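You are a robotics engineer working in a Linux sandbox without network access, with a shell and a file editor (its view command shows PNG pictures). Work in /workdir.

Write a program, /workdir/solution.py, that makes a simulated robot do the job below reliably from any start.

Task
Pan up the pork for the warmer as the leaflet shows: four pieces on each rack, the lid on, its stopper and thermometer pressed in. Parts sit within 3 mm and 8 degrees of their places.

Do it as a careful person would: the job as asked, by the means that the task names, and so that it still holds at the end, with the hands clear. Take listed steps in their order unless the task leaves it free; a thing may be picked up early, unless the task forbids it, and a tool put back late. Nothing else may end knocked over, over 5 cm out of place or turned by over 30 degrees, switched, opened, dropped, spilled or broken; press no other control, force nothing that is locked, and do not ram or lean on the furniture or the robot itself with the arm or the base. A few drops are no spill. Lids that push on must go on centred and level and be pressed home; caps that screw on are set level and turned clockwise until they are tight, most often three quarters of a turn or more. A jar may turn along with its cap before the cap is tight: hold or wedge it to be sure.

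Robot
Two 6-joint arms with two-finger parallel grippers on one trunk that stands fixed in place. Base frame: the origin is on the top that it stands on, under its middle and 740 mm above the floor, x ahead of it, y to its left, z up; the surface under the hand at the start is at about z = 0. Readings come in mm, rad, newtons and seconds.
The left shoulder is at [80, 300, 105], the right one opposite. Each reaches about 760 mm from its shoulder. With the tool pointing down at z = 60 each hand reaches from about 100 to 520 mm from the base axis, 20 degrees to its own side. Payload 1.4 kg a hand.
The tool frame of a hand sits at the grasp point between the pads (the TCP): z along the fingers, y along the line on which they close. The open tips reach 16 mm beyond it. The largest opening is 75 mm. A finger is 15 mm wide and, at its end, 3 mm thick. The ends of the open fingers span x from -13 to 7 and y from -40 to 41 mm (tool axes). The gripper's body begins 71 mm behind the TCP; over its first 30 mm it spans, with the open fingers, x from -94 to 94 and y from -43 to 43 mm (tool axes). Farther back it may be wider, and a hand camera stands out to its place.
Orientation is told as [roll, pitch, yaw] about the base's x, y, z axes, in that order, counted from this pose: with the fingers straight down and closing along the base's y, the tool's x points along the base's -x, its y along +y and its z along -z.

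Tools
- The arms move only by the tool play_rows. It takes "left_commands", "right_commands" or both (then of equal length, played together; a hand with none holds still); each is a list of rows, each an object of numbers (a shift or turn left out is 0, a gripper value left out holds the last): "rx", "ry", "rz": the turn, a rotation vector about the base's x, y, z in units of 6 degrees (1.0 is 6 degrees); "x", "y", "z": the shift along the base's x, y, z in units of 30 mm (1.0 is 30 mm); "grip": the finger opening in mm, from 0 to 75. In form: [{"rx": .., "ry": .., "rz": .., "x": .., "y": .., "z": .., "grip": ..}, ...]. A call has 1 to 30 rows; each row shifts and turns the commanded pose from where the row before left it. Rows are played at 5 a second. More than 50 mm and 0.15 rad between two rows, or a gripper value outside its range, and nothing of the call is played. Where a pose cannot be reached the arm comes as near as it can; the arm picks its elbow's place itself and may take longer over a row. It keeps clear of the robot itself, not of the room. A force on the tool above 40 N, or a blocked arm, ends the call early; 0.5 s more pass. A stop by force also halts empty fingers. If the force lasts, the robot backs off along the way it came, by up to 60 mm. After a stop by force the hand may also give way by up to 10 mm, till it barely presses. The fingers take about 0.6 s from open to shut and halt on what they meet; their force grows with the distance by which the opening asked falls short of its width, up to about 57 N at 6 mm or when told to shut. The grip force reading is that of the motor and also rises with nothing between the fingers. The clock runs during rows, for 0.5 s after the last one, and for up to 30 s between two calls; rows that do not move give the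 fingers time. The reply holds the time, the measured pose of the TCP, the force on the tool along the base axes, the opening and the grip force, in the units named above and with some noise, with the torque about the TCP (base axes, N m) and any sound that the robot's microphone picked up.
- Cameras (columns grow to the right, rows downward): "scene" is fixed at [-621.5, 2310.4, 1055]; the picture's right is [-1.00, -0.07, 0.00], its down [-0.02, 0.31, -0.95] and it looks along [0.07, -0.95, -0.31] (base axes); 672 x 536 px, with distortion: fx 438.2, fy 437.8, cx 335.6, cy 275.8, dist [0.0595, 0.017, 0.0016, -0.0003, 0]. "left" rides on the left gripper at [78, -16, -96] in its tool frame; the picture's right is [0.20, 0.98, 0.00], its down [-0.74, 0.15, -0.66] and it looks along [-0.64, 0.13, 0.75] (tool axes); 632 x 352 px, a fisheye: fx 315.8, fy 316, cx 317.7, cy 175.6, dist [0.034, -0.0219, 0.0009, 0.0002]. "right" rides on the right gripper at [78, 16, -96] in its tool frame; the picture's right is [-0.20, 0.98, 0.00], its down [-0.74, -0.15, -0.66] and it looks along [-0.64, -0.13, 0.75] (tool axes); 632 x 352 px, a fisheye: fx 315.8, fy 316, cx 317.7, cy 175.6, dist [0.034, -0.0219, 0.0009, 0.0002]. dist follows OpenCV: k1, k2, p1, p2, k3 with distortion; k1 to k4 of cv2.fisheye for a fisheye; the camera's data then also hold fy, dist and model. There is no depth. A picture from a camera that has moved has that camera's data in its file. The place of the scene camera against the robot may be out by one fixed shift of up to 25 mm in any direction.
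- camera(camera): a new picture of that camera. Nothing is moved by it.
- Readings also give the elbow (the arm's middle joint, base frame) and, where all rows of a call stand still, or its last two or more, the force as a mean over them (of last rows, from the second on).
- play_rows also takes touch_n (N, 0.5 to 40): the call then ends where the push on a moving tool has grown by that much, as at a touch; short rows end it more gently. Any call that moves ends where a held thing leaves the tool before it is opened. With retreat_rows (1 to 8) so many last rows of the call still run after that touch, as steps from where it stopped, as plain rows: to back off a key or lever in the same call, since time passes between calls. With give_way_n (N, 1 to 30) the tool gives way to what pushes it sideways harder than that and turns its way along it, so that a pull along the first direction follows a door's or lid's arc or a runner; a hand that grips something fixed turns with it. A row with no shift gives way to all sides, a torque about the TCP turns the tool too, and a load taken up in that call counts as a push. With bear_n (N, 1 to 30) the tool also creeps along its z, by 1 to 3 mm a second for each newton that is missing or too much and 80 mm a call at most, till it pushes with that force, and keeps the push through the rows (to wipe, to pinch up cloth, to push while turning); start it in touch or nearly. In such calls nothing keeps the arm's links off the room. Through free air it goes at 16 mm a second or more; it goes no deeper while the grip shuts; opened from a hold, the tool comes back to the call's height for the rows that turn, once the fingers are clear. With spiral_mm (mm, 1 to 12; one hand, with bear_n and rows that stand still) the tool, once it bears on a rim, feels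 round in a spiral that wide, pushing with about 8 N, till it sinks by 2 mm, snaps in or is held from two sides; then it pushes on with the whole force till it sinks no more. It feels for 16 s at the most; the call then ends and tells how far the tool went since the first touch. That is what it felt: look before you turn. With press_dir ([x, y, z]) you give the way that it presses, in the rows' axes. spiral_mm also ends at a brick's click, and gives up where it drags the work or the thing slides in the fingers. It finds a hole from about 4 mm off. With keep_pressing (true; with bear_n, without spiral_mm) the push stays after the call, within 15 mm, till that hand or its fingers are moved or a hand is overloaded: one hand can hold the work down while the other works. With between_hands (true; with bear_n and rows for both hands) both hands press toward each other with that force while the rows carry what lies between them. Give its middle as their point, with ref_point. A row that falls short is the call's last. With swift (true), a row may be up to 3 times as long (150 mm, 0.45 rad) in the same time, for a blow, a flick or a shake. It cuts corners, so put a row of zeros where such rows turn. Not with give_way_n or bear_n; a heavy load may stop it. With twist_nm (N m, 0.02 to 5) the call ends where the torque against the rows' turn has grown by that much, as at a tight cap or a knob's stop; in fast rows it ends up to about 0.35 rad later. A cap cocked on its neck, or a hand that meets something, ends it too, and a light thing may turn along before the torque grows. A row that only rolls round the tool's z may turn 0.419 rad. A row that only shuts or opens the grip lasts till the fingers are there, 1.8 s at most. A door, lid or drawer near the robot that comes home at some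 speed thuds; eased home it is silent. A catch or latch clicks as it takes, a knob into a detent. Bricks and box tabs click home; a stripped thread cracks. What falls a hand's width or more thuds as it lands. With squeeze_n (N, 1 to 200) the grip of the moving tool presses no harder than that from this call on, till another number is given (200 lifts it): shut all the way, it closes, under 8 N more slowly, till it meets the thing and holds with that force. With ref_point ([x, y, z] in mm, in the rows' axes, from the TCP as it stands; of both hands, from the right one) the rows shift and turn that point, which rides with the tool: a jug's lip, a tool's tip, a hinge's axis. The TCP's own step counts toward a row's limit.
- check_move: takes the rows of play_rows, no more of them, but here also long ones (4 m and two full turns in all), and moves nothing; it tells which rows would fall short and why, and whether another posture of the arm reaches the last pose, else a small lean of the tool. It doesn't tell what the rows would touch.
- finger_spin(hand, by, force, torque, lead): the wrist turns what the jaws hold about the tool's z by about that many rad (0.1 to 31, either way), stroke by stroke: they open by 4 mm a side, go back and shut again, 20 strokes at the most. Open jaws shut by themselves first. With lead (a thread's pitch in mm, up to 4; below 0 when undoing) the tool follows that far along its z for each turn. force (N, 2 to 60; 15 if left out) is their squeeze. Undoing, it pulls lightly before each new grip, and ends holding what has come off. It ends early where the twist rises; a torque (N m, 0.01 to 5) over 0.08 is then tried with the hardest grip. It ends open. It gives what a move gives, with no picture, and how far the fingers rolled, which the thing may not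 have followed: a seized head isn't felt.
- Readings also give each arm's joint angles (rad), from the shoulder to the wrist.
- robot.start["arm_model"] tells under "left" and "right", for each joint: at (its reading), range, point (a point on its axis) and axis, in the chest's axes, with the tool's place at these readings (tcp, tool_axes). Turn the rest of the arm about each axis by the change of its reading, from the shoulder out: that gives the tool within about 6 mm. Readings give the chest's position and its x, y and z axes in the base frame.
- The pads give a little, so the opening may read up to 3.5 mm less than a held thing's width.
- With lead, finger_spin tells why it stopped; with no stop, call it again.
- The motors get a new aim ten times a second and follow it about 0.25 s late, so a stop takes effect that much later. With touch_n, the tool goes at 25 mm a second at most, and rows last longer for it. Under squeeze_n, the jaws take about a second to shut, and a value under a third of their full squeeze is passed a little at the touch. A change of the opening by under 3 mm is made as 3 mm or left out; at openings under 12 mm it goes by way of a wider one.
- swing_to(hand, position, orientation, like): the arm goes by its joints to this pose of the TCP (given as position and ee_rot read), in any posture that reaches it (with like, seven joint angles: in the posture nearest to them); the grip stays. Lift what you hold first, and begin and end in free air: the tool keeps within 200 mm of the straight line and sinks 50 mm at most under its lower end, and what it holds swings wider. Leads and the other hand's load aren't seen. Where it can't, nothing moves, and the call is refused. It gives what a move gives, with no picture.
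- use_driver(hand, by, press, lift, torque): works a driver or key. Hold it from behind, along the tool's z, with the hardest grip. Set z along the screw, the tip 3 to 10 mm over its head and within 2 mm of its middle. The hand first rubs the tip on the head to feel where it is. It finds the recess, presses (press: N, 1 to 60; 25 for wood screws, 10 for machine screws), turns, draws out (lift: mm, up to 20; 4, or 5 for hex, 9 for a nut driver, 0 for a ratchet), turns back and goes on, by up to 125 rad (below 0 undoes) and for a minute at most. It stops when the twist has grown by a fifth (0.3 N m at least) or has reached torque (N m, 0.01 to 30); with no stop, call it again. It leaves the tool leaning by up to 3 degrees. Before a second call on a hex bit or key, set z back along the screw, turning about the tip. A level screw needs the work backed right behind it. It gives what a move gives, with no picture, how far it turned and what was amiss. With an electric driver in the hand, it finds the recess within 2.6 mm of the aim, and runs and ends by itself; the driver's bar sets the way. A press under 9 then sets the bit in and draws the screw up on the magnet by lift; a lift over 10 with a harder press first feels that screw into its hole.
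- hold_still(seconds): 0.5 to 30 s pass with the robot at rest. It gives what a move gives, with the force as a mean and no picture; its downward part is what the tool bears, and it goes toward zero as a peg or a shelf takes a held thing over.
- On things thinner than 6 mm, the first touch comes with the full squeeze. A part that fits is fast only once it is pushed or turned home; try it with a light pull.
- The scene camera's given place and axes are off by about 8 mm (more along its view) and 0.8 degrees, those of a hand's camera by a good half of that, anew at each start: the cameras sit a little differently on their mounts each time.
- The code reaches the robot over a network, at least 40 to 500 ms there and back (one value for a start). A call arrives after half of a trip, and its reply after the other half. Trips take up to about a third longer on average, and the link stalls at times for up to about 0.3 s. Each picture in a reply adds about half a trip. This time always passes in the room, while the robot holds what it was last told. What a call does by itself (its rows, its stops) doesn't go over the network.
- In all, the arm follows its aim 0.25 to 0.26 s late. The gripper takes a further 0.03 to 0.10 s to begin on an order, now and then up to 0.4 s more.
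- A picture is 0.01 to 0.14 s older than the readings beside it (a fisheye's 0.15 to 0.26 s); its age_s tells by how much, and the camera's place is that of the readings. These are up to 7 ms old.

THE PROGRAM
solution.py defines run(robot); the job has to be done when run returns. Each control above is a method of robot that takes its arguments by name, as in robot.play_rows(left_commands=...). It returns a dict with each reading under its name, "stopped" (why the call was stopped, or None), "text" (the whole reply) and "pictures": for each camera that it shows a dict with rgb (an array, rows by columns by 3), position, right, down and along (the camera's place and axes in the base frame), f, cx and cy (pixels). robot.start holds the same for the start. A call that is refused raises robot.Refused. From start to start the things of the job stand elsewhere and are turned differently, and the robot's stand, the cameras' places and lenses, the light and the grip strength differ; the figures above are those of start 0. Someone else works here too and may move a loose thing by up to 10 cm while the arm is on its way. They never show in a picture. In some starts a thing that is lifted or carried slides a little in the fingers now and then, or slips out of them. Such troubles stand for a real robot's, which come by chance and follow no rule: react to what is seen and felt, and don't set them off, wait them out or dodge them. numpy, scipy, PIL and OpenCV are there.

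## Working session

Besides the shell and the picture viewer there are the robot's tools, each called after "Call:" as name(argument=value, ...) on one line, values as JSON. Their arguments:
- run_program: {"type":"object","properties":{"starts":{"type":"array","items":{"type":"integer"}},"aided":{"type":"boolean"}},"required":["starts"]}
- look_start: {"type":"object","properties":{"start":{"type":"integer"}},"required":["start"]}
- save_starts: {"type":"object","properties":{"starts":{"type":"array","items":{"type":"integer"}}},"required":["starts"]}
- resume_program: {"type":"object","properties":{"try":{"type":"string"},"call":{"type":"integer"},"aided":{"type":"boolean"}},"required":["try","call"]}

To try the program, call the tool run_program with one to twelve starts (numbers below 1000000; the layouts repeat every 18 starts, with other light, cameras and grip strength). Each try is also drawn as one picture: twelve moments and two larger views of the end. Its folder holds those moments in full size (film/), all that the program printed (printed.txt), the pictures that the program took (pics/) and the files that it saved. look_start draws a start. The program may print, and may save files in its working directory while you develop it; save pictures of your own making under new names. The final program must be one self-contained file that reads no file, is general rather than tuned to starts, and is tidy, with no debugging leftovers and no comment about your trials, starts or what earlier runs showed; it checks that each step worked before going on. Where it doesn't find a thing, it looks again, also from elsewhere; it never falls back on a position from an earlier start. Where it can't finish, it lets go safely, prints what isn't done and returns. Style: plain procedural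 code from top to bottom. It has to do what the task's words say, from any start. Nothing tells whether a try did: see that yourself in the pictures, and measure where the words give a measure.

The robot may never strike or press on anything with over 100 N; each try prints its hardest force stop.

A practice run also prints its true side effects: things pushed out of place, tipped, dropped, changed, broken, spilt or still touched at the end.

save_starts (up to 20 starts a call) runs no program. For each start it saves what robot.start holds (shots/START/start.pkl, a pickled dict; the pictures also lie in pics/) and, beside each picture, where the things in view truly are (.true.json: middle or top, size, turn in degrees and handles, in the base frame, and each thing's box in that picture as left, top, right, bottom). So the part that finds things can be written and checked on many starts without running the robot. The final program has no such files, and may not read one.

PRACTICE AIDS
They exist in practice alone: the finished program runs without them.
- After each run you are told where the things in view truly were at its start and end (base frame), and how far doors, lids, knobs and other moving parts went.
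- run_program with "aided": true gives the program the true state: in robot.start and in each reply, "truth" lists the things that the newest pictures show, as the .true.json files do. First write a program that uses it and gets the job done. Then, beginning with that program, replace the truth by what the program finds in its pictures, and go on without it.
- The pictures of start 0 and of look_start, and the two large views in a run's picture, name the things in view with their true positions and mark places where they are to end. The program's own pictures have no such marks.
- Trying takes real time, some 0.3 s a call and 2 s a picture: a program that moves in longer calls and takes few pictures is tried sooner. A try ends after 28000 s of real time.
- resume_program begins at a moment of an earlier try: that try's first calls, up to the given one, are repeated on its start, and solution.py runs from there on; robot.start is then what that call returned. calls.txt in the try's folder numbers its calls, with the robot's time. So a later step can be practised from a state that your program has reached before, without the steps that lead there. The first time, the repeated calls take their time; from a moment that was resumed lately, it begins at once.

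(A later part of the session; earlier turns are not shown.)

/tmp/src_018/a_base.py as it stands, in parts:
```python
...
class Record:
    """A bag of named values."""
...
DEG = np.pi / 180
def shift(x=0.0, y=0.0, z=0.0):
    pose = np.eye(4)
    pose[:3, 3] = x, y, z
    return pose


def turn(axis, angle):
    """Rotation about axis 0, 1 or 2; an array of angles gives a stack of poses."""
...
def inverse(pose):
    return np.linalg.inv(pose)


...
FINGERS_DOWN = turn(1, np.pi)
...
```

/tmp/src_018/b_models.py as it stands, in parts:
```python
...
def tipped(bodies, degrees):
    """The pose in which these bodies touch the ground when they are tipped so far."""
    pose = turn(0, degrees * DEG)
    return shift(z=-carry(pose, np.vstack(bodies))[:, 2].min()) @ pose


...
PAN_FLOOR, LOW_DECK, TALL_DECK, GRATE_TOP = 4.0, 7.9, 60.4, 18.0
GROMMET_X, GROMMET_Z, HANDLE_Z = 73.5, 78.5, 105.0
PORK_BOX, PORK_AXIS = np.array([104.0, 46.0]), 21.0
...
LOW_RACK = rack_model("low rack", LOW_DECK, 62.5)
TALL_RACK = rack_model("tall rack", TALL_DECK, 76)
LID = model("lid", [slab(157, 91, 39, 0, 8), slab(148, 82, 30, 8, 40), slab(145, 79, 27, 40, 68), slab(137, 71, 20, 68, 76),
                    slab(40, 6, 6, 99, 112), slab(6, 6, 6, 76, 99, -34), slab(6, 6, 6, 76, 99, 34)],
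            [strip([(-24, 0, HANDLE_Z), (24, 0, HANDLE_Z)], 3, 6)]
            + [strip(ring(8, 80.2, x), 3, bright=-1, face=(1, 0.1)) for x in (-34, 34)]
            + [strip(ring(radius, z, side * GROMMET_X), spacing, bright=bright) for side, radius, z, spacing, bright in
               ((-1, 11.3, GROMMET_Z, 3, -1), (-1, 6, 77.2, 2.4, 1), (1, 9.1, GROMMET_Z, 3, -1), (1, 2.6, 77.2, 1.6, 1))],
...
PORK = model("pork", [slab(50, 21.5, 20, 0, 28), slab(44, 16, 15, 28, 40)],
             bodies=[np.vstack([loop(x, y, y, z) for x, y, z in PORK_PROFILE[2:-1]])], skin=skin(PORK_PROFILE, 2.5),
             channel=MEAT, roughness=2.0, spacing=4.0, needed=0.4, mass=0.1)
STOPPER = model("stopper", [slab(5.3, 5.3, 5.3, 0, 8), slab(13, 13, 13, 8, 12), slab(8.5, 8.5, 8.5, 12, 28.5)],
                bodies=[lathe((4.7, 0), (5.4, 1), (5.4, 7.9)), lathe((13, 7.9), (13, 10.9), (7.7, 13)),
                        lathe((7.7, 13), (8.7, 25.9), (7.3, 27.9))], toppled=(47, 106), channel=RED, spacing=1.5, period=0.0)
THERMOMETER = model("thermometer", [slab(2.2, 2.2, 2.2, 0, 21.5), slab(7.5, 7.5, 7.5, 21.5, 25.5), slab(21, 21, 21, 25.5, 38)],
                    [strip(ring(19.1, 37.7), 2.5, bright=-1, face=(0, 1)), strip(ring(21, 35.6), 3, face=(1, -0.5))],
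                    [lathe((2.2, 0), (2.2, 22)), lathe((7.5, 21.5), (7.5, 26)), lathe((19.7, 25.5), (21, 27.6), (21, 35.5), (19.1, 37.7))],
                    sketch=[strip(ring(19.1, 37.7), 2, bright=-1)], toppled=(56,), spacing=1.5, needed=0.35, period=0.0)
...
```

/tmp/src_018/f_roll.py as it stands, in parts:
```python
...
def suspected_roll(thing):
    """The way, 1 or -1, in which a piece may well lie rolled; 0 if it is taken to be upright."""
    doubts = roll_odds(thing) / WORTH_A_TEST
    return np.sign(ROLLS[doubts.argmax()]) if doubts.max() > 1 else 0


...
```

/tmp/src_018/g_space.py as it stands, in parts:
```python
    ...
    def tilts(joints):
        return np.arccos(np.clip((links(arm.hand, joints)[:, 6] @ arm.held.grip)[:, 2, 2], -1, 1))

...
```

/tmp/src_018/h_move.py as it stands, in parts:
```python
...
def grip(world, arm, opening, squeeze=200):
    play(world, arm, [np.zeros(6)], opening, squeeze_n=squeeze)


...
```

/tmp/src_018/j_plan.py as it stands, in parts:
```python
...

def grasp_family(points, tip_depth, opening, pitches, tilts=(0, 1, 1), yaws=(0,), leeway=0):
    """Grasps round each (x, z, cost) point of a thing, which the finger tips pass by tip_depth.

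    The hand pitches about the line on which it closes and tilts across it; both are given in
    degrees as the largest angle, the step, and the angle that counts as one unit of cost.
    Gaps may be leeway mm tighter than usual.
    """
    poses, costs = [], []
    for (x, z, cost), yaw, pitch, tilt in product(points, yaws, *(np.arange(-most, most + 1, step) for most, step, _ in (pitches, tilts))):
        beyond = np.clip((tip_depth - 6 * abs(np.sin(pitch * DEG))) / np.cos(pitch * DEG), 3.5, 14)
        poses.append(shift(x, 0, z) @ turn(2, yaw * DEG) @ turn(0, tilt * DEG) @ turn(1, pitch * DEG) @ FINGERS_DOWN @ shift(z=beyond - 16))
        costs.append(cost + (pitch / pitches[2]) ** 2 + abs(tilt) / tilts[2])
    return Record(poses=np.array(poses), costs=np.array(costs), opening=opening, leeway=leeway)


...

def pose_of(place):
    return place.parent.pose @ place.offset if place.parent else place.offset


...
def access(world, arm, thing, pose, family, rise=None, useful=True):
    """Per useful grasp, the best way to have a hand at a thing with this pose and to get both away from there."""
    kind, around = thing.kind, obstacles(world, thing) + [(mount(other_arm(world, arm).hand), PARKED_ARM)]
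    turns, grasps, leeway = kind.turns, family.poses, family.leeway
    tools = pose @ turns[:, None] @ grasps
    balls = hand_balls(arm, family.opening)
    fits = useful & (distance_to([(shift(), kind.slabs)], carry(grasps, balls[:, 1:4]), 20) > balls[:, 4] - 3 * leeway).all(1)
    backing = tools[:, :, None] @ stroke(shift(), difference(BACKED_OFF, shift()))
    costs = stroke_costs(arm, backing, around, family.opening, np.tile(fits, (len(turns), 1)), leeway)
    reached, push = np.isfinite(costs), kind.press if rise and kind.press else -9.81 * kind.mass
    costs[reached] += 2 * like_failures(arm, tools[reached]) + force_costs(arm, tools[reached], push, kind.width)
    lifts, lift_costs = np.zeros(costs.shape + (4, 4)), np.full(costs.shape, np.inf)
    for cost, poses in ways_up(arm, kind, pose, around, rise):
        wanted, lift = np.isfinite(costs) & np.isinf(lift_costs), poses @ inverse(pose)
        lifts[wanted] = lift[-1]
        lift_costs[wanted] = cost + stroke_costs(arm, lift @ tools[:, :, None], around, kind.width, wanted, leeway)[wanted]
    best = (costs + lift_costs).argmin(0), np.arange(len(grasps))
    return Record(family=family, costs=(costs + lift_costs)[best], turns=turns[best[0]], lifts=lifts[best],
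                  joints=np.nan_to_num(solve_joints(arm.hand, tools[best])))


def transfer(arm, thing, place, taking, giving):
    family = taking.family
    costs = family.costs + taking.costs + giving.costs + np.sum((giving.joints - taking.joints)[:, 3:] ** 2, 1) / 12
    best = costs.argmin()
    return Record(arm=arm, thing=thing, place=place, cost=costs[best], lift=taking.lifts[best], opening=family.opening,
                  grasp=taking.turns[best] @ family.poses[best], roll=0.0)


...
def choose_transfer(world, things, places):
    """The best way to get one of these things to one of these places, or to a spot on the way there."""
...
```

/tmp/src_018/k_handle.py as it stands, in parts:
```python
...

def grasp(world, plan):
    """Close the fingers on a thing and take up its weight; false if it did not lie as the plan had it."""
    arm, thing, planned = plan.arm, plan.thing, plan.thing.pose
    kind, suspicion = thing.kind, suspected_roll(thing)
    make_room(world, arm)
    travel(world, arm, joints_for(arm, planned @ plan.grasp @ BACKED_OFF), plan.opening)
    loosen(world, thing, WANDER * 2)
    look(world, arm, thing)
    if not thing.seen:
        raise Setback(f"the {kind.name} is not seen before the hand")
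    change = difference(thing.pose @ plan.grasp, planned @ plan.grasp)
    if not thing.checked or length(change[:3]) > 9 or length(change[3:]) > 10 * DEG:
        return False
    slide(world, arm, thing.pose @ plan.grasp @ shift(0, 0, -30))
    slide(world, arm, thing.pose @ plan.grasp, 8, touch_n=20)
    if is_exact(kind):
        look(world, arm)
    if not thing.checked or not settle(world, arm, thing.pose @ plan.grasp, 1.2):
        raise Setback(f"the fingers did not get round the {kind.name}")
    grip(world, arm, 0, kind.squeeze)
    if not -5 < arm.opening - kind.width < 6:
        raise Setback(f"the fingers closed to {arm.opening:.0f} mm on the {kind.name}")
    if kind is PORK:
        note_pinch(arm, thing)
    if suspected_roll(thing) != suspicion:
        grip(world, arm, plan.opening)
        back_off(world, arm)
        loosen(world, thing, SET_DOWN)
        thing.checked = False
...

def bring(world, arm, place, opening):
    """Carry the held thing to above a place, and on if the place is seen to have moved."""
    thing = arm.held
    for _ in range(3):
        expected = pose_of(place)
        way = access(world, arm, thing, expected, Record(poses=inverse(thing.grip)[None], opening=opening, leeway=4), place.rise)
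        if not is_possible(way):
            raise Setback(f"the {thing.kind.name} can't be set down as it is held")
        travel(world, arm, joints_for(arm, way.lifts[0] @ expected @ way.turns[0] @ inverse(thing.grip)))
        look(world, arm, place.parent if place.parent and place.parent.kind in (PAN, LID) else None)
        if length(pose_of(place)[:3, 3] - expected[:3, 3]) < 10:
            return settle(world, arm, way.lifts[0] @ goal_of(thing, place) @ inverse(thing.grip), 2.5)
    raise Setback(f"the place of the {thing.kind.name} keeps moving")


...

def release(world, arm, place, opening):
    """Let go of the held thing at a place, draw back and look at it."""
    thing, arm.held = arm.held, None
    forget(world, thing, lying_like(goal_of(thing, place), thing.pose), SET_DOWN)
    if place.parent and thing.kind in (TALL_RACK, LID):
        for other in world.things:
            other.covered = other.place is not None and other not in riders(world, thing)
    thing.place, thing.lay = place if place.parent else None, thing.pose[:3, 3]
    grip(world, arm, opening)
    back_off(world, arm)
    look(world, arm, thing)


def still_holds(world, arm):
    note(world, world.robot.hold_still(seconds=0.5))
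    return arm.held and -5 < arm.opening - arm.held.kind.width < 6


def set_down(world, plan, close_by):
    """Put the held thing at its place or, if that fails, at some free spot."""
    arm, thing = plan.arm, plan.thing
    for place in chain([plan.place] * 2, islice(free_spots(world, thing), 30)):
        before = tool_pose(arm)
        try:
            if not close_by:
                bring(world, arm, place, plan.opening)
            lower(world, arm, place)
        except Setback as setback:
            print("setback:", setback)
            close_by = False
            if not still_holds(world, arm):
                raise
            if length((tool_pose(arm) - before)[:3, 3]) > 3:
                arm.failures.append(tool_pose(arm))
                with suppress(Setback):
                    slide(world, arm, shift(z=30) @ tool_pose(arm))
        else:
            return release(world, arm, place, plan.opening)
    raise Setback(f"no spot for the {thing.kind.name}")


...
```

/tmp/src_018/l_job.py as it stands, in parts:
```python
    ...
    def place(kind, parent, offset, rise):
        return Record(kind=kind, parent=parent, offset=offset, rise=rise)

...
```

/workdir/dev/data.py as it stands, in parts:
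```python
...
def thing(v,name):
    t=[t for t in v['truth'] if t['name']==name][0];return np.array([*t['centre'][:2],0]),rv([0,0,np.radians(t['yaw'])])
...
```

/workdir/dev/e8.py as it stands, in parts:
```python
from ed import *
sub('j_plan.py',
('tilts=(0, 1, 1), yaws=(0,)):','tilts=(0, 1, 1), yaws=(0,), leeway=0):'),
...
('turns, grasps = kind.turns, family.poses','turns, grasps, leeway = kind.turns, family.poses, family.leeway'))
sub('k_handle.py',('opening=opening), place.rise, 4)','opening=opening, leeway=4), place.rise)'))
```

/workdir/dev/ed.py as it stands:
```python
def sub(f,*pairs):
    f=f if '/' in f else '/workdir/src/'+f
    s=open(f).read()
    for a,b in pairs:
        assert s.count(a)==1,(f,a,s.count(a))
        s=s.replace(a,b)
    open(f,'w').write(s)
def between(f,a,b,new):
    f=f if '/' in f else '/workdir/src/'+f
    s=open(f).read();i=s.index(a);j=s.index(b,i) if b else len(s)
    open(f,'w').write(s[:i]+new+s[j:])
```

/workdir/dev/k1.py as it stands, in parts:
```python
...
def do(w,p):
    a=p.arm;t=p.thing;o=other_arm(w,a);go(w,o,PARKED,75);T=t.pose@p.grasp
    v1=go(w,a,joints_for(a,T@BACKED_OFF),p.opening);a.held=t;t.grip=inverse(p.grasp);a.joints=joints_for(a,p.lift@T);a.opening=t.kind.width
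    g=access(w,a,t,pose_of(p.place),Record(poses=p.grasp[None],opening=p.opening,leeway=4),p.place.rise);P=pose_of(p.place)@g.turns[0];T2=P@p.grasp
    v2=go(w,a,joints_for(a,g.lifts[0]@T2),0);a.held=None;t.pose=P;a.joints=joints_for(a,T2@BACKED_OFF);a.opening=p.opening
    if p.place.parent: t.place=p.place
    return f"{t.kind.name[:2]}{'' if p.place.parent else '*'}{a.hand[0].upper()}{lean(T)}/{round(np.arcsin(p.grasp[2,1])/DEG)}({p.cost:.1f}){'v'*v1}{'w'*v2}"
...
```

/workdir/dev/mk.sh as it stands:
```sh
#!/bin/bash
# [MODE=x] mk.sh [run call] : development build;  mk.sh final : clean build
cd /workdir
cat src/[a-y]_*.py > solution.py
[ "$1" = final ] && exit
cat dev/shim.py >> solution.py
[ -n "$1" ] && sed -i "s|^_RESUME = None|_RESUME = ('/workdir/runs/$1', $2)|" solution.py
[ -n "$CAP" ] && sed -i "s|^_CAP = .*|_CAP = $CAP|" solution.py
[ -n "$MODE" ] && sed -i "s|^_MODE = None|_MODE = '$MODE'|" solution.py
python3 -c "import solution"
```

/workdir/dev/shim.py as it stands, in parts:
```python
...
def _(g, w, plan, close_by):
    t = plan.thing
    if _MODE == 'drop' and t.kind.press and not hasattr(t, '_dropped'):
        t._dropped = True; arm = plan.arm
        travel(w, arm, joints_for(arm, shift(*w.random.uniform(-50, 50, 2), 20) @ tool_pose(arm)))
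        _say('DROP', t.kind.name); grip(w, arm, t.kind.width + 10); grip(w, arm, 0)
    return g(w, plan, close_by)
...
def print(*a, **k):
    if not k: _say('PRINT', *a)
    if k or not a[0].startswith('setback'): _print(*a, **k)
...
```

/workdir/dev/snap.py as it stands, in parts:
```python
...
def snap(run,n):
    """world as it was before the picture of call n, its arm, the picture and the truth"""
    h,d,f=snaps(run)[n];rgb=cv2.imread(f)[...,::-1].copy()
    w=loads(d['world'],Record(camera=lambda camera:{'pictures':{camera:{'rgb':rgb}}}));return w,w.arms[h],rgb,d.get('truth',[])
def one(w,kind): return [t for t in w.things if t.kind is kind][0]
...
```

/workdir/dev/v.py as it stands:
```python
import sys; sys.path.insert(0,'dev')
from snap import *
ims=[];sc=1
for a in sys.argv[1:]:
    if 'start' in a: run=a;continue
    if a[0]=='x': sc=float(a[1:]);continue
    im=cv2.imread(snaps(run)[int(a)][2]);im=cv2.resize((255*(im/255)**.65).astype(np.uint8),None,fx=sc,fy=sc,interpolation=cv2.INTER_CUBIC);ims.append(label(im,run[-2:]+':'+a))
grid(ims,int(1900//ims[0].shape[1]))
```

View /workdir/v/a.jpg

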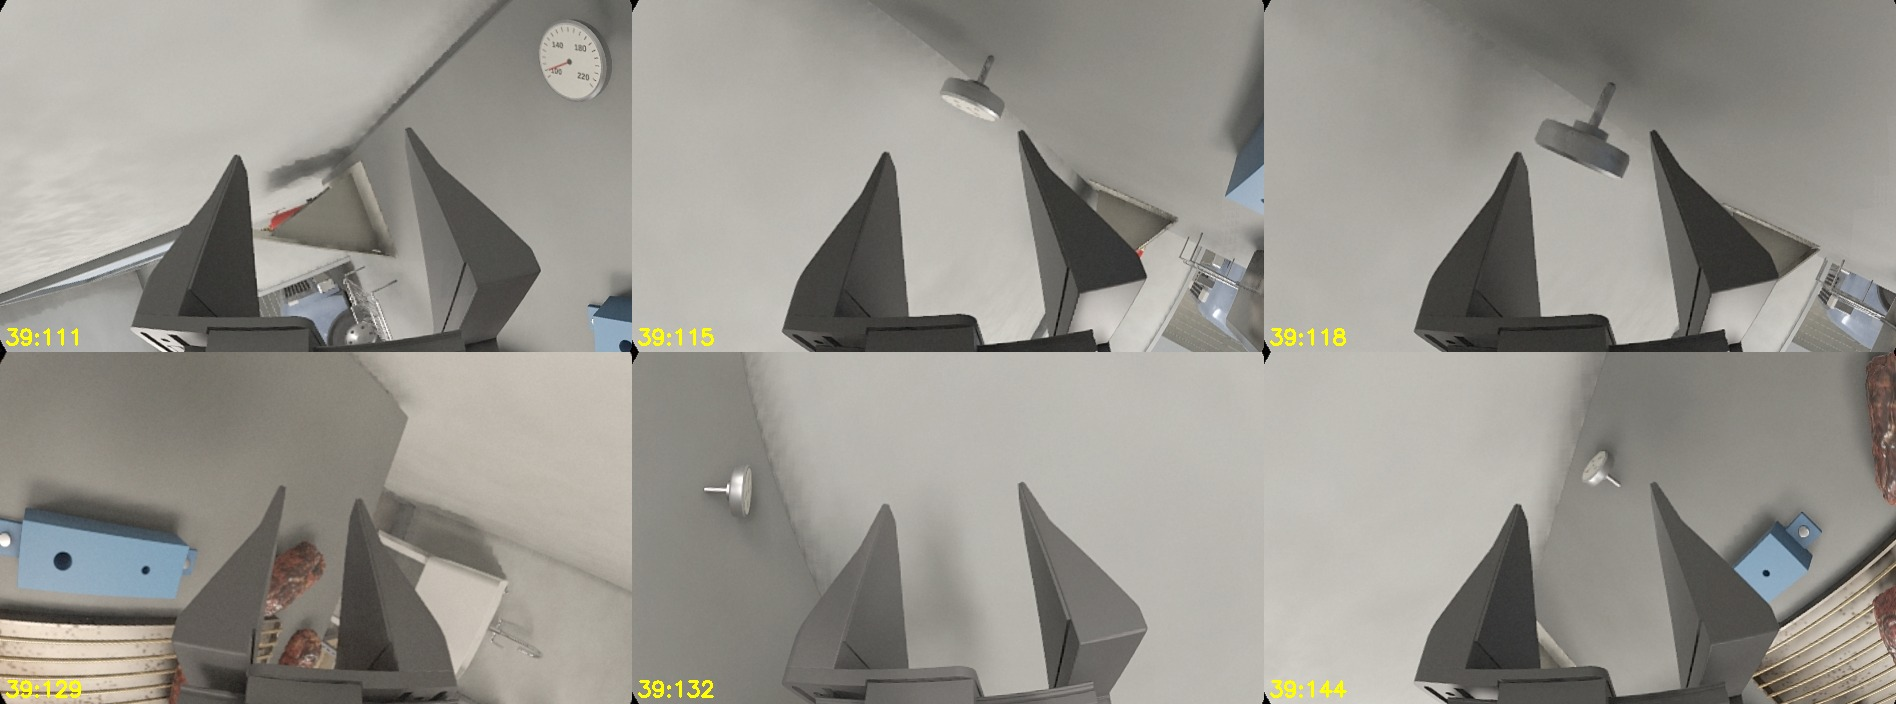

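```bash
cd /workdir; python3 - <<'E'
import sys; sys.path.insert(0,'dev')
from ed import *
between('j_plan.py','def grasp_family','def pose_of','''def grasp_family(points, tip_depth, jaws, pitches, tilts=(0, 1, 1), yaws=(0,), leeway=0, frame=shift()):
    """Grasps round each (x, z, cost) point in a frame of a thing, which the finger tips pass by tip_depth.

    jaws are the openings before and in the grip.  The hand pitches about the line on which it closes and
    tilts across it; both are given in degrees as the largest angle, the step, and the angle that counts as
    one unit of cost.  Gaps may be leeway mm tighter than usual.
    """
    poses, costs = [], []
    pitch_range, tilt_range = (np.arange(-most, most + 1, step) for most, step, _ in (pitches, tilts))
    for (x, z, cost), yaw, pitch, tilt in product(points, yaws, pitch_range, tilt_range):
        beyond = np.clip((tip_depth - 6 * abs(np.sin(pitch * DEG))) / np.cos(pitch * DEG), 3.5, 14)
        attitude = turn(2, yaw * DEG) @ turn(0, tilt * DEG) @ turn(1, pitch * DEG) @ FINGERS_DOWN
        poses.append(frame @ shift(x, 0, z) @ attitude @ shift(z=beyond - 16))
        costs.append(cost + (pitch / pitches[2]) ** 2 + abs(tilt) / tilts[2])
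    return Record(poses=np.array(poses), costs=np.array(costs), opening=jaws[0], width=jaws[1], leeway=leeway)


def tab_grasps(deck):
    return (grasp_family([(0, deck + 22, 0)], 12, (36, 4), (48, 4, 40), yaws=[90]),
            grasp_family([(0, deck + 24, 10)], 10, (24, 4), (56, 2, 40), (6, 6, 3), yaws=[90], leeway=3))


def set_handling(kind, *families, alike=2, squeeze=200, sway=12 * DEG, engages=8, press=0, accuracy=1.4,
                 relay_cost=2.5, laid=None):
    """How a kind is held, the usual grasps first; it is alike in so many headings and may sway so far on the way.

    It meets its place from the height engages, is pressed in with press newtons and has to sit within accuracy.
    Putting it down on the way costs relay_cost; it is then let go at one of the tilts laid.
    """
    vars(kind).update(families=families, turns=turn(2, np.arange(alike) * 2 * np.pi / alike), squeeze=squeeze,
                      sway=sway, engages=engages, press=press, accuracy=accuracy, relay_cost=relay_cost,
                      laid=[tipped(kind.bodies, degrees) for degrees in laid] if laid else [shift()])


set_handling(PORK, grasp_family([(0, 20, 0)], 10.5, (56, 42), (50, 10, 40), (10, 10, 8)),
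             grasp_family([(0, 20, 4), (0, 26, 4.5), (0, 30, 6), (-15, 26, 6), (15, 26, 6)], 10.5, (50, 42),
                          (50, 10, 40), (30, 10, 12)),
             grasp_family([(0, 22, 12), (0, 26, 12)], 7, (49, 42), (40, 20, 40), (45, 15, 30), leeway=3),
             squeeze=25, sway=np.pi)
TIPPING = grasp_family([(0, PORK_AXIS, 0)], 7, (55, 42), (30, 10, 25), (43, 86, 60), leeway=1.5)
TIPPING_ANGLE = 65 * DEG
set_handling(LOW_RACK, *tab_grasps(LOW_DECK))
set_handling(TALL_RACK, *tab_grasps(TALL_DECK))
set_handling(LID, grasp_family([(0, HANDLE_Z, 0)], 14, (44, 12), (49, 7, 50), (49, 7, 60), yaws=[0, 180]),
             grasp_family([(0, HANDLE_Z, 10)], 12, (32, 12), (52, 8, 50), (52, 8, 60), yaws=[0, 180], leeway=2),
             alike=1, engages=14, accuracy=3.2)
set_handling(STOPPER, grasp_family([(0, 21, 0)], 7, (31, 16), (56, 4, 30)),
             grasp_family([(0, 22, 4)], 6, (26, 16), (60, 4, 30), leeway=3),
             grasp_family([(0, 22, 8)], 6, (31, 16), (120, 8, 60), leeway=2),
             alike=36, sway=np.pi, engages=12, press=22, relay_cost=4, laid=(0, 62))
set_handling(THERMOMETER, grasp_family([(0, 32, 0), (0, 35, 1)], 5, (58, 42), (56, 4, 40)),
             grasp_family([(0, 32, 4)], 8, (58, 42), (56, 4, 40), (16, 8, 8)),
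             grasp_family([(0, 14, 6)], 5, (36, 12), (0, 1, 1), (30, 15, 5), yaws=[0, 180],
                          frame=shift(z=33) @ turn(0, np.pi / 2)),
             grasp_family([(0, 33, 10)], 6, (51, 42), (60, 4, 40), (8, 8, 8), leeway=3),
             alike=36, sway=np.pi, engages=25, press=18, relay_cost=8, laid=(56,))


''')
sub('j_plan.py',("push, kind.width)","push, family.width)"),("around, kind.width, wanted","around, family.width, wanted"),
 ("lift=taking.lifts[best], opening=family.opening,\n                  grasp=","lift=taking.lifts[best], family=family,\n                  grasp="))
s=open('src/k_handle.py').read()
s=s.replace("def bring(world, arm, place, opening):","def bring(world, arm, place):").replace("bring(world, arm, place, plan.opening)","bring(world, arm, place)")
s=s.replace("def release(world, arm, place, opening):","def release(world, arm, place):").replace("release(world, arm, place, plan.opening)","release(world, arm, place)")
s=s.replace("    grip(world, arm, opening)\n    back_off","    grip(world, arm, arm.family.opening)\n    back_off")
s=s.replace("plan.opening","plan.family.opening")
open('src/k_handle.py','w').write(s)
sub('k_handle.py',("    kind, suspicion = thing.kind, suspected_roll(thing)\n","    kind, suspicion, arm.family = thing.kind, suspected_roll(thing), plan.family\n"),
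 ("    if not -5 < arm.opening - kind.width < 6:","    if not has_grip(arm):"),
 ("def grasp(world, plan):",'def has_grip(arm):\n    return -5 < arm.opening - arm.family.width < 6\n\n\ndef grasp(world, plan):'),
 ("return arm.held and -5 < arm.opening - arm.held.kind.width < 6","return arm.held and has_grip(arm)"),
 ("        way = access(world, arm, thing, expected, Record(poses=inverse(thing.grip)[None], opening=opening, leeway=4), place.rise)\n",
  "        as_held = Record(poses=inverse(thing.grip)[None], opening=arm.family.opening, width=arm.family.width, leeway=4)\n        way = access(world, arm, thing, expected, as_held, place.rise)\n"))
sub('dev/shim.py',("t.kind.width + 10","plan.family.width + 10"))
s=open('dev/k1.py').read().replace('p.opening','p.family.opening').replace('t.kind.width','p.family.width').replace('leeway=4','width=p.family.width,leeway=4');open('dev/k1.py','w').write(s)
E
grep -n "width" src/*.py | grep -v half_width | cut -c1-150; MODE=lid CAP=900 dev/mk.sh; OMP_NUM_THREADS=1 python3 dev/k1.py 4 39 
cat > dev/k3.py <<'E'
from k1 import *
for run,n in (('018_start39',113),('018_start39',150)):
  for dx in (0,12,-15):
    w,arm,rgb,T=snap(run,n);w.steps=[[Record(kind=THERMOMETER,parent=one(w,LID),offset=shift(GROMMET_X,0,57),rise=40)]]
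    for t in w.things:
        if t.kind in (PORK,LOW_RACK,TALL_RACK): t.pose=None
    t=one(w,THERMOMETER);t.pose=shift(dx)@t.pose;t0=time.time();p=choose_transfer(w,[t],w.steps[0])
    print(n,dx,t.pose[:3,3].round(),t.pose[:3,2].round(2),p.cost,'%.0fs'%(time.time()-t0))
    if np.isfinite(p.cost): print('   ',p.arm.hand,p.family.opening,(t.pose@p.grasp)[:3,1:].T.round(2).tolist(),pose_of(p.place)[:3,2:].T.round(2).tolist(),(pose_of(p.place)@p.grasp)[:3,2].round(2))
E
OMP_NUM_THREADS=1 python3 dev/k3.py
```

```text
src/b_models.py:97:    """Samples all over a loaf that is given by the half length, half width and height of its contours."""
src/c_fit.py:129:    for stage, width in enumerate((0, 1.5, 1.0, 0.7)):
src/c_fit.py:144:        width *= slack
src/c_fit.py:145:        reach = np.ceil(5 * width)
src/c_fit.py:150:            belief = weights * np.exp(-0.5 * ((offsets - (jacobian @ step)[:, None]) / width) ** 2)
src/c_fit.py:157:    chance = min(weights.sum(1).mean() * 1.25 * width / (reach - 0.5), 0.8)
src/e_filter.py:29:        arm.joints, arm.opening = joints, reply[hand + "_grip_width"]
src/f_roll.py:52:    widths = np.interp(np.arcsin(np.abs(np.sin(ROLLS - np.arctan2(z, y)))), *WIDTH_BY_ROLL)
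src/f_roll.py:53:    thing.odds = thing.odds * (likelihood(arm.opening - widths, 0.7) + 0.004)
src/j_plan.py:23:    return Record(poses=np.array(poses), costs=np.array(costs), opening=jaws[0], width=jaws[1], leeway=leeway)
src/j_plan.py:124:    costs[reached] += 2 * like_failures(arm, tools[reached]) + force_costs(arm, tools[reached], push, family.width)
src/j_plan.py:129:        lift_costs[wanted] = cost + stroke_costs(arm, lift @ tools[:, :, None], around, family.width, wanted, leeway)[wanted]
src/k_handle.py:21:    return -5 < arm.opening - arm.family.width < 6
src/k_handle.py:69:        as_held = Record(poses=inverse(thing.grip)[None], opening=arm.family.opening, width=arm.family.width, leeway=4)
39 3 21 liL28/28(0.8)ww stL25/0(1.3)vw th*R74/-75(13.3)w thL29/0(1.6)vw
113 0 [725. -23.   2.] [-0.03  0.02  1.  ] 13.11897354275429 3s
    right 36 [[0.14, 0.22, 0.97], [0.63, 0.73, -0.26], [707.94, -40.78, 37.66]] [[-0.81, -0.17, 0.56], [193.26, 116.79, 2.07]] [ 0.74 -0.47  0.47]
113 12 [737. -23.   2.] [-0.03  0.02  1.  ] 13.111586974997927 3s
    right 36 [[0.14, 0.22, 0.97], [0.63, 0.73, -0.26], [719.94, -40.78, 37.66]] [[-0.81, -0.17, 0.56], [193.26, 116.79, 2.07]] [ 0.74 -0.47  0.47]
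113 -15 [710. -23.   2.] [-0.03  0.02  1.  ] 13.483686146156753 6s
    right 58 [[-0.73, 0.61, -0.31], [0.65, 0.48, -0.58], [701.92, -27.17, 40.12]] [[0.82, -0.1, 0.56], [91.27, -134.55, 2.07]] [-0.68  0.73  0.08]
150 0 [712.  -8.   2.] [ 0.74 -0.39  0.55] 14.542172364156933 10s
    right 36 [[-0.54, 0.45, -0.71], [0.83, 0.16, -0.53], [717.43, -26.73, 35.4]] [[0.13, 0.82, 0.56], [127.85, -2.01, 2.07]] [-0.37  0.75 -0.55]
150 12 [724.  -8.   2.] [ 0.74 -0.39  0.55] inf 1s
150 -15 [697.  -8.   2.] [ 0.74 -0.39  0.55] 13.188594508208375 7s
    right 36 [[-0.74, 0.39, -0.55], [0.68, 0.42, -0.61], [704.01, -31.65, 34.97]] [[0.43, 0.71, 0.56], [125.77, 34.89, 2.07]] [-0.33  0.7  -0.64]
```

```bash
cd /workdir; MODE=lid CAP=900 dev/mk.sh 018_start39 107; grep -n "^10[5-9]" runs/018_start39/calls.txt | cut -c1-120
```

```text
105:105 230.9 s camera
106:106 236.1 s play_rows
107:107 236.3 s camera
108:108 245.8 s play_rows
109:109 252.7 s play_rows
```

Call:
resume_program(try="018_start39", call=107, aided=true)

```text
start 39: the program ran to its end; ended at 374 s after 75 calls; force stops 0; side effects: none; picture: runs/019_start39/film.png
truly, at the start (base frame, mm): small roaster pan middle [335.0, 254.0, 30.0], turned -91.0 degrees; low pan rack middle [180.0, 555.0, 21.0], turned -176.0 degrees; tall pan rack middle [432.0, 616.0, 47.0], turned -91.0 degrees; pork piece middle [304.0, -1.0, 38.0], turned -45.0 degrees; pork piece middle [255.0, -124.0, 38.0], turned 53.0 degrees; pork piece middle [268.0, -290.0, 20.0], turned 174.0 degrees; pork piece middle [274.0, -214.0, 38.0], turned -2.0 degrees; pork piece middle [409.0, -304.0, 20.0], turned -9.0 degrees; pork piece middle [184.0, 94.0, 20.0], turned 93.0 degrees; pork piece middle [410.0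, -138.0, 38.0], turned 0.0 degrees; pork piece middle [534.0, -223.0, 20.0], turned 132.0 degrees; domed pan lid middle [549.0, 248.0, 57.0], turned -86.0 degrees; vent stopper middle [411.0, 36.0, 33.0], turned -29.0 degrees; pan thermometer middle [719.0, -25.0, 19.0], turned -122.0 degrees; cooling grate middle [342.0, -100.0, 9.0], turned -90.0 degrees; leaflet middle [663.0, 645.0, 133.0], turned -91.0 degrees
truly, at the end (base frame, mm): small roaster pan middle [335.0, 254.0, 30.0], turned -91.0 degrees; low pan rack middle [180.0, 555.0, 21.0], turned -176.0 degrees; tall pan rack middle [432.0, 616.0, 47.0], turned -91.0 degrees; pork piece middle [304.0, -1.0, 38.0], turned -45.0 degrees; pork piece middle [255.0, -124.0, 38.0], turned 53.0 degrees; pork piece middle [268.0, -290.0, 20.0], turned 174.0 degrees; pork piece middle [409.0, -304.0, 20.0], turned -9.0 degrees; pork piece middle [184.0, 94.0, 20.0], turned 93.0 degrees; pork piece middle [534.0, -223.0, 20.0], turned 132.0 degrees; domed pan lid middle [335.0, 254.0, 112.0], turned -91.0 degrees; pan thermometer middle [334.0, 181.0, 131.0], turned -104.0 degrees
```

```bash
cd /workdir; cut -c1-230 runs/019_start39/dev.txt; OMP_NUM_THREADS=1 python3 dev/v.py 019_start39 $(grep -E "look " runs/019_start39/dev.txt | sed 's/^\[\([0-9]*\) .*/\1/' | sed -n 4,15p)
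```

```text
[2 238s]   look lid:0.4/0.83/8 sto:1.0/0.97/4 | stopper True err [1.6 0.6 0.6] yaw 0.0 tilt 0/0
[2 238s] INSPECT stopper 15 no truth => err [1.6 0.6 0.6] yaw 0.0 tilt 0/0 [0.4 0.2 0.7] TRUE off [-0.5 -0.5] z [125.0, 154.0] yaw 51 tilt 0
[5 254s]   look the:1.0/0.62/7 hol:0.4/0.52/3 | thermometer True err [ 2.2 -1.   1.8] yaw -0.0 tilt 2/0
[7 256s]   look the:1.0/0.77/3 hol!:0.2/0.26/2 | thermometer True err [ 2.1 -0.8  1.8] yaw -0.0 tilt 2/0
[7 256s]   REST thermometer err [ 2.4 -0.6  1.7] yaw -0.0 tilt 1/0
[7 256s] INSPECT thermometer 16 err [ 1.4 -0.7  2.2] yaw -0.0 tilt 3/0 => err [ 2.4 -0.6  1.7] yaw -0.0 tilt 1/0
[7 256s] PLAN right thermometer 16 [725. -22.   2.] -> [108. -23.   2.] RELAY cost 13.5 lean 76 tilt -75 true 0 cpu 10
[9 264s]   look the:1.0/0.70/3 | thermometer True err [ 2.1 -0.6  1.7] yaw -0.0 tilt 1/0
[12 268s]   look the:1.0/0.64/2 | None
[13 270s]   settle 1  [1.1 0.1 1.3] [1.  0.  0.5] 0.3 deg [-0.6, 0.3, -0.4]
[14 271s]   grip (0, 200) 10.7 57.9
[18 280s]   held False [0. 0. 0.] [0. 0. 0.] err [3.4 3.4 2.5] yaw 0.0 tilt 55/62
[18 280s]   look lid!:0.8/0.26/1 pan:0.2/0.88/1 | None
[19 282s]   settle 1  [ 1.7  2.8 10.8] [-0.5 -2.6 -1.3] 0.8 deg [0.4, -0.3, -0.2]
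[21 284s]   held True [-0.8  0.9 -1.2] [-2.1 -0.5  1.1] err [1.9 2.  1.2] yaw 0.0 tilt 59/64
[21 284s]   look lid!:0.6/0.22/2 pan:0.2/0.61/2 | None
[23 287s]   settle 2  [-0.9  0.5  0.2] [ 0.3 -0.1 -0.7] 0.4 deg [-0.1, -0.5, 0.1]
[26 292s]   settle 2  [-0.8  0.4  1.4] [-0.3  0.3  0.2] 0.3 deg [0.3, -0.6, 0.7]
[27 293s]   grip (36,) 35.8 0.1
[30 296s]   FOLLOW thermometer 16 False [0. 0. 0.] err [5.6 1.8 0.7] yaw -0.0 tilt 56/56
[30 296s]   look gra:0.2/0.60/1 the!:1.0/0.34/9 | thermometer False err [5.6 1.8 0.7] yaw -0.0 tilt 56/56
[32 303s]   look gra:0.3/0.55/4 the:1.0/0.72/20 hol:0.8/0.81/17 | thermometer True err [ 2.4  3.4 -0.1] yaw -0.0 tilt 56/56
[34 306s]   FOLLOW thermometer 16 False [0. 0. 0.] err [ 2.4  3.4 -0.1] yaw -0.0 tilt 56/56
[34 306s]   look the!:1.0/0.24/2 | thermometer False err [ 2.4  3.4 -0.1] yaw -0.0 tilt 56/56
[34 306s]   REST thermometer err [ 2.3  3.6 -0.3] yaw -0.0 tilt 57/56
[34 306s] INSPECT thermometer 16 err [5.6 1.8 0.7] yaw -0.0 tilt 56/56 => err [ 2.3  3.6 -0.3] yaw -0.0 tilt 57/56
[34 306s] PLAN right thermometer 16 [105. -24.   1.] -> [338. 183. 112.]  cost 2.0 lean 21 tilt 14 true 56 cpu 14
[36 311s]   look gra:0.3/0.58/3 the:1.0/0.63/3 | thermometer True err [ 2.1  3.  -0.9] yaw -0.0 tilt 57/56
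[39 315s]   look the:1.0/0.51/0 | None
[39 315s]   settle 0  [ 0.2  0.8 -1. ] [ 0.2  0.8 -1. ] 0.4 deg None
[40 317s]   grip (0, 200) 40.3 58.2
[44 324s]   held True [ 0.4 -0.   0.5] [ 0.1 -0.4 -0.1] err [ 2.5  0.8 -0.3] yaw -0.0 tilt 1/0
[44 324s]   look lid:0.5/0.54/5 sto:0.5/0.95/1 hol:0.2/0.42/4 | lid True err [-0.9  1.7 -0.6] yaw -0.3 tilt 0/0
[45 326s]   settle 1  [ 1.  -1.7  3.5] [ 2.  -0.5  0.3] 0.3 deg [0.5, -0.3, 0.3]
[47 328s]   held True [-0.6 -0.1  0.4] [ 0.  -0.5 -0.1] err [ 3.7 -0.2 -0.4] yaw -0.0 tilt 0/1
[47 328s]   look lid:0.4/0.61/10 sto:0.5/0.88/2 hol:0.2/0.50/1 | None
[53 336s]   settle 6  [ 0.4  1.6 -5.6] [ 0.   0.9 -0.6] 0.3 deg [-0.6, 0.0, -0.2]
[57 341s]   settle 4  [ 0.   0.9 -0.6] [ 0.7 -0.6  0.5] 0.0 deg [0.3, 2.1, -0.3]
[59 345s] HOLE thermometer calls 6 h 13.1
[62 349s]   TEXT None | ['heard: snap'] [[0.4, -1.2, 7.4]]
[63 350s] PRESS True calls 4 from z 125.3 moved [ -0.8   0.1 -14. ]
[64 351s]   grip (58,) 58.3 0.0
[67 355s]   look lid:0.3/0.49/0 sto:0.4/0.86/1 the:0.9/0.71/0 hol:0.5/0.71/17 | thermometer True err [ 2.7  0.1 -0.1] yaw -0.0 tilt 0/0
[67 355s] PLACED thermometer [1.3 0.3 0.1] TRUE off [-0.5  0.6] z [112.0, 151.0] yaw -13 tilt 0
[70 364s]   look lid:0.6/0.70/1 sto:1.0/0.98/1 the:1.0/0.56/1 | lid True err [-0.9  2.4 -0.7] yaw -0.1 tilt 0/0
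[72 367s]   look lid:0.5/0.65/3 sto:0.9/0.86/1 the:0.9/0.59/1 | lid True err [-0.8  2.3 -0.5] yaw -0.1 tilt 0/0
[72 367s] INSPECT lid 4 err [-0.8  2.1 -0.6] yaw -0.2 tilt 0/0 => err [-0.8  2.3 -0.5] yaw -0.1 tilt 0/0 [2.  0.4 0.5] TRUE off [0. 0.] z [55.0, 168.0] yaw 0 tilt 0
[74 370s]   look lid:0.5/0.72/6 the:1.0/0.35/2 | thermometer True err [ 2.6 -0.6  0.3] yaw -0.0 tilt 1/0
[74 370s] INSPECT thermometer 16 err [ 2.4 -0.4  0.4] yaw -0.0 tilt 0/0 => err [ 2.6 -0.6  0.3] yaw -0.0 tilt 1/0 [1.4 0.1 0.7] TRUE off [-0.5  0.4] z [112.0, 151.0] yaw -13 tilt 0
[75 373s] END real 153 s, cpu 15 s
```

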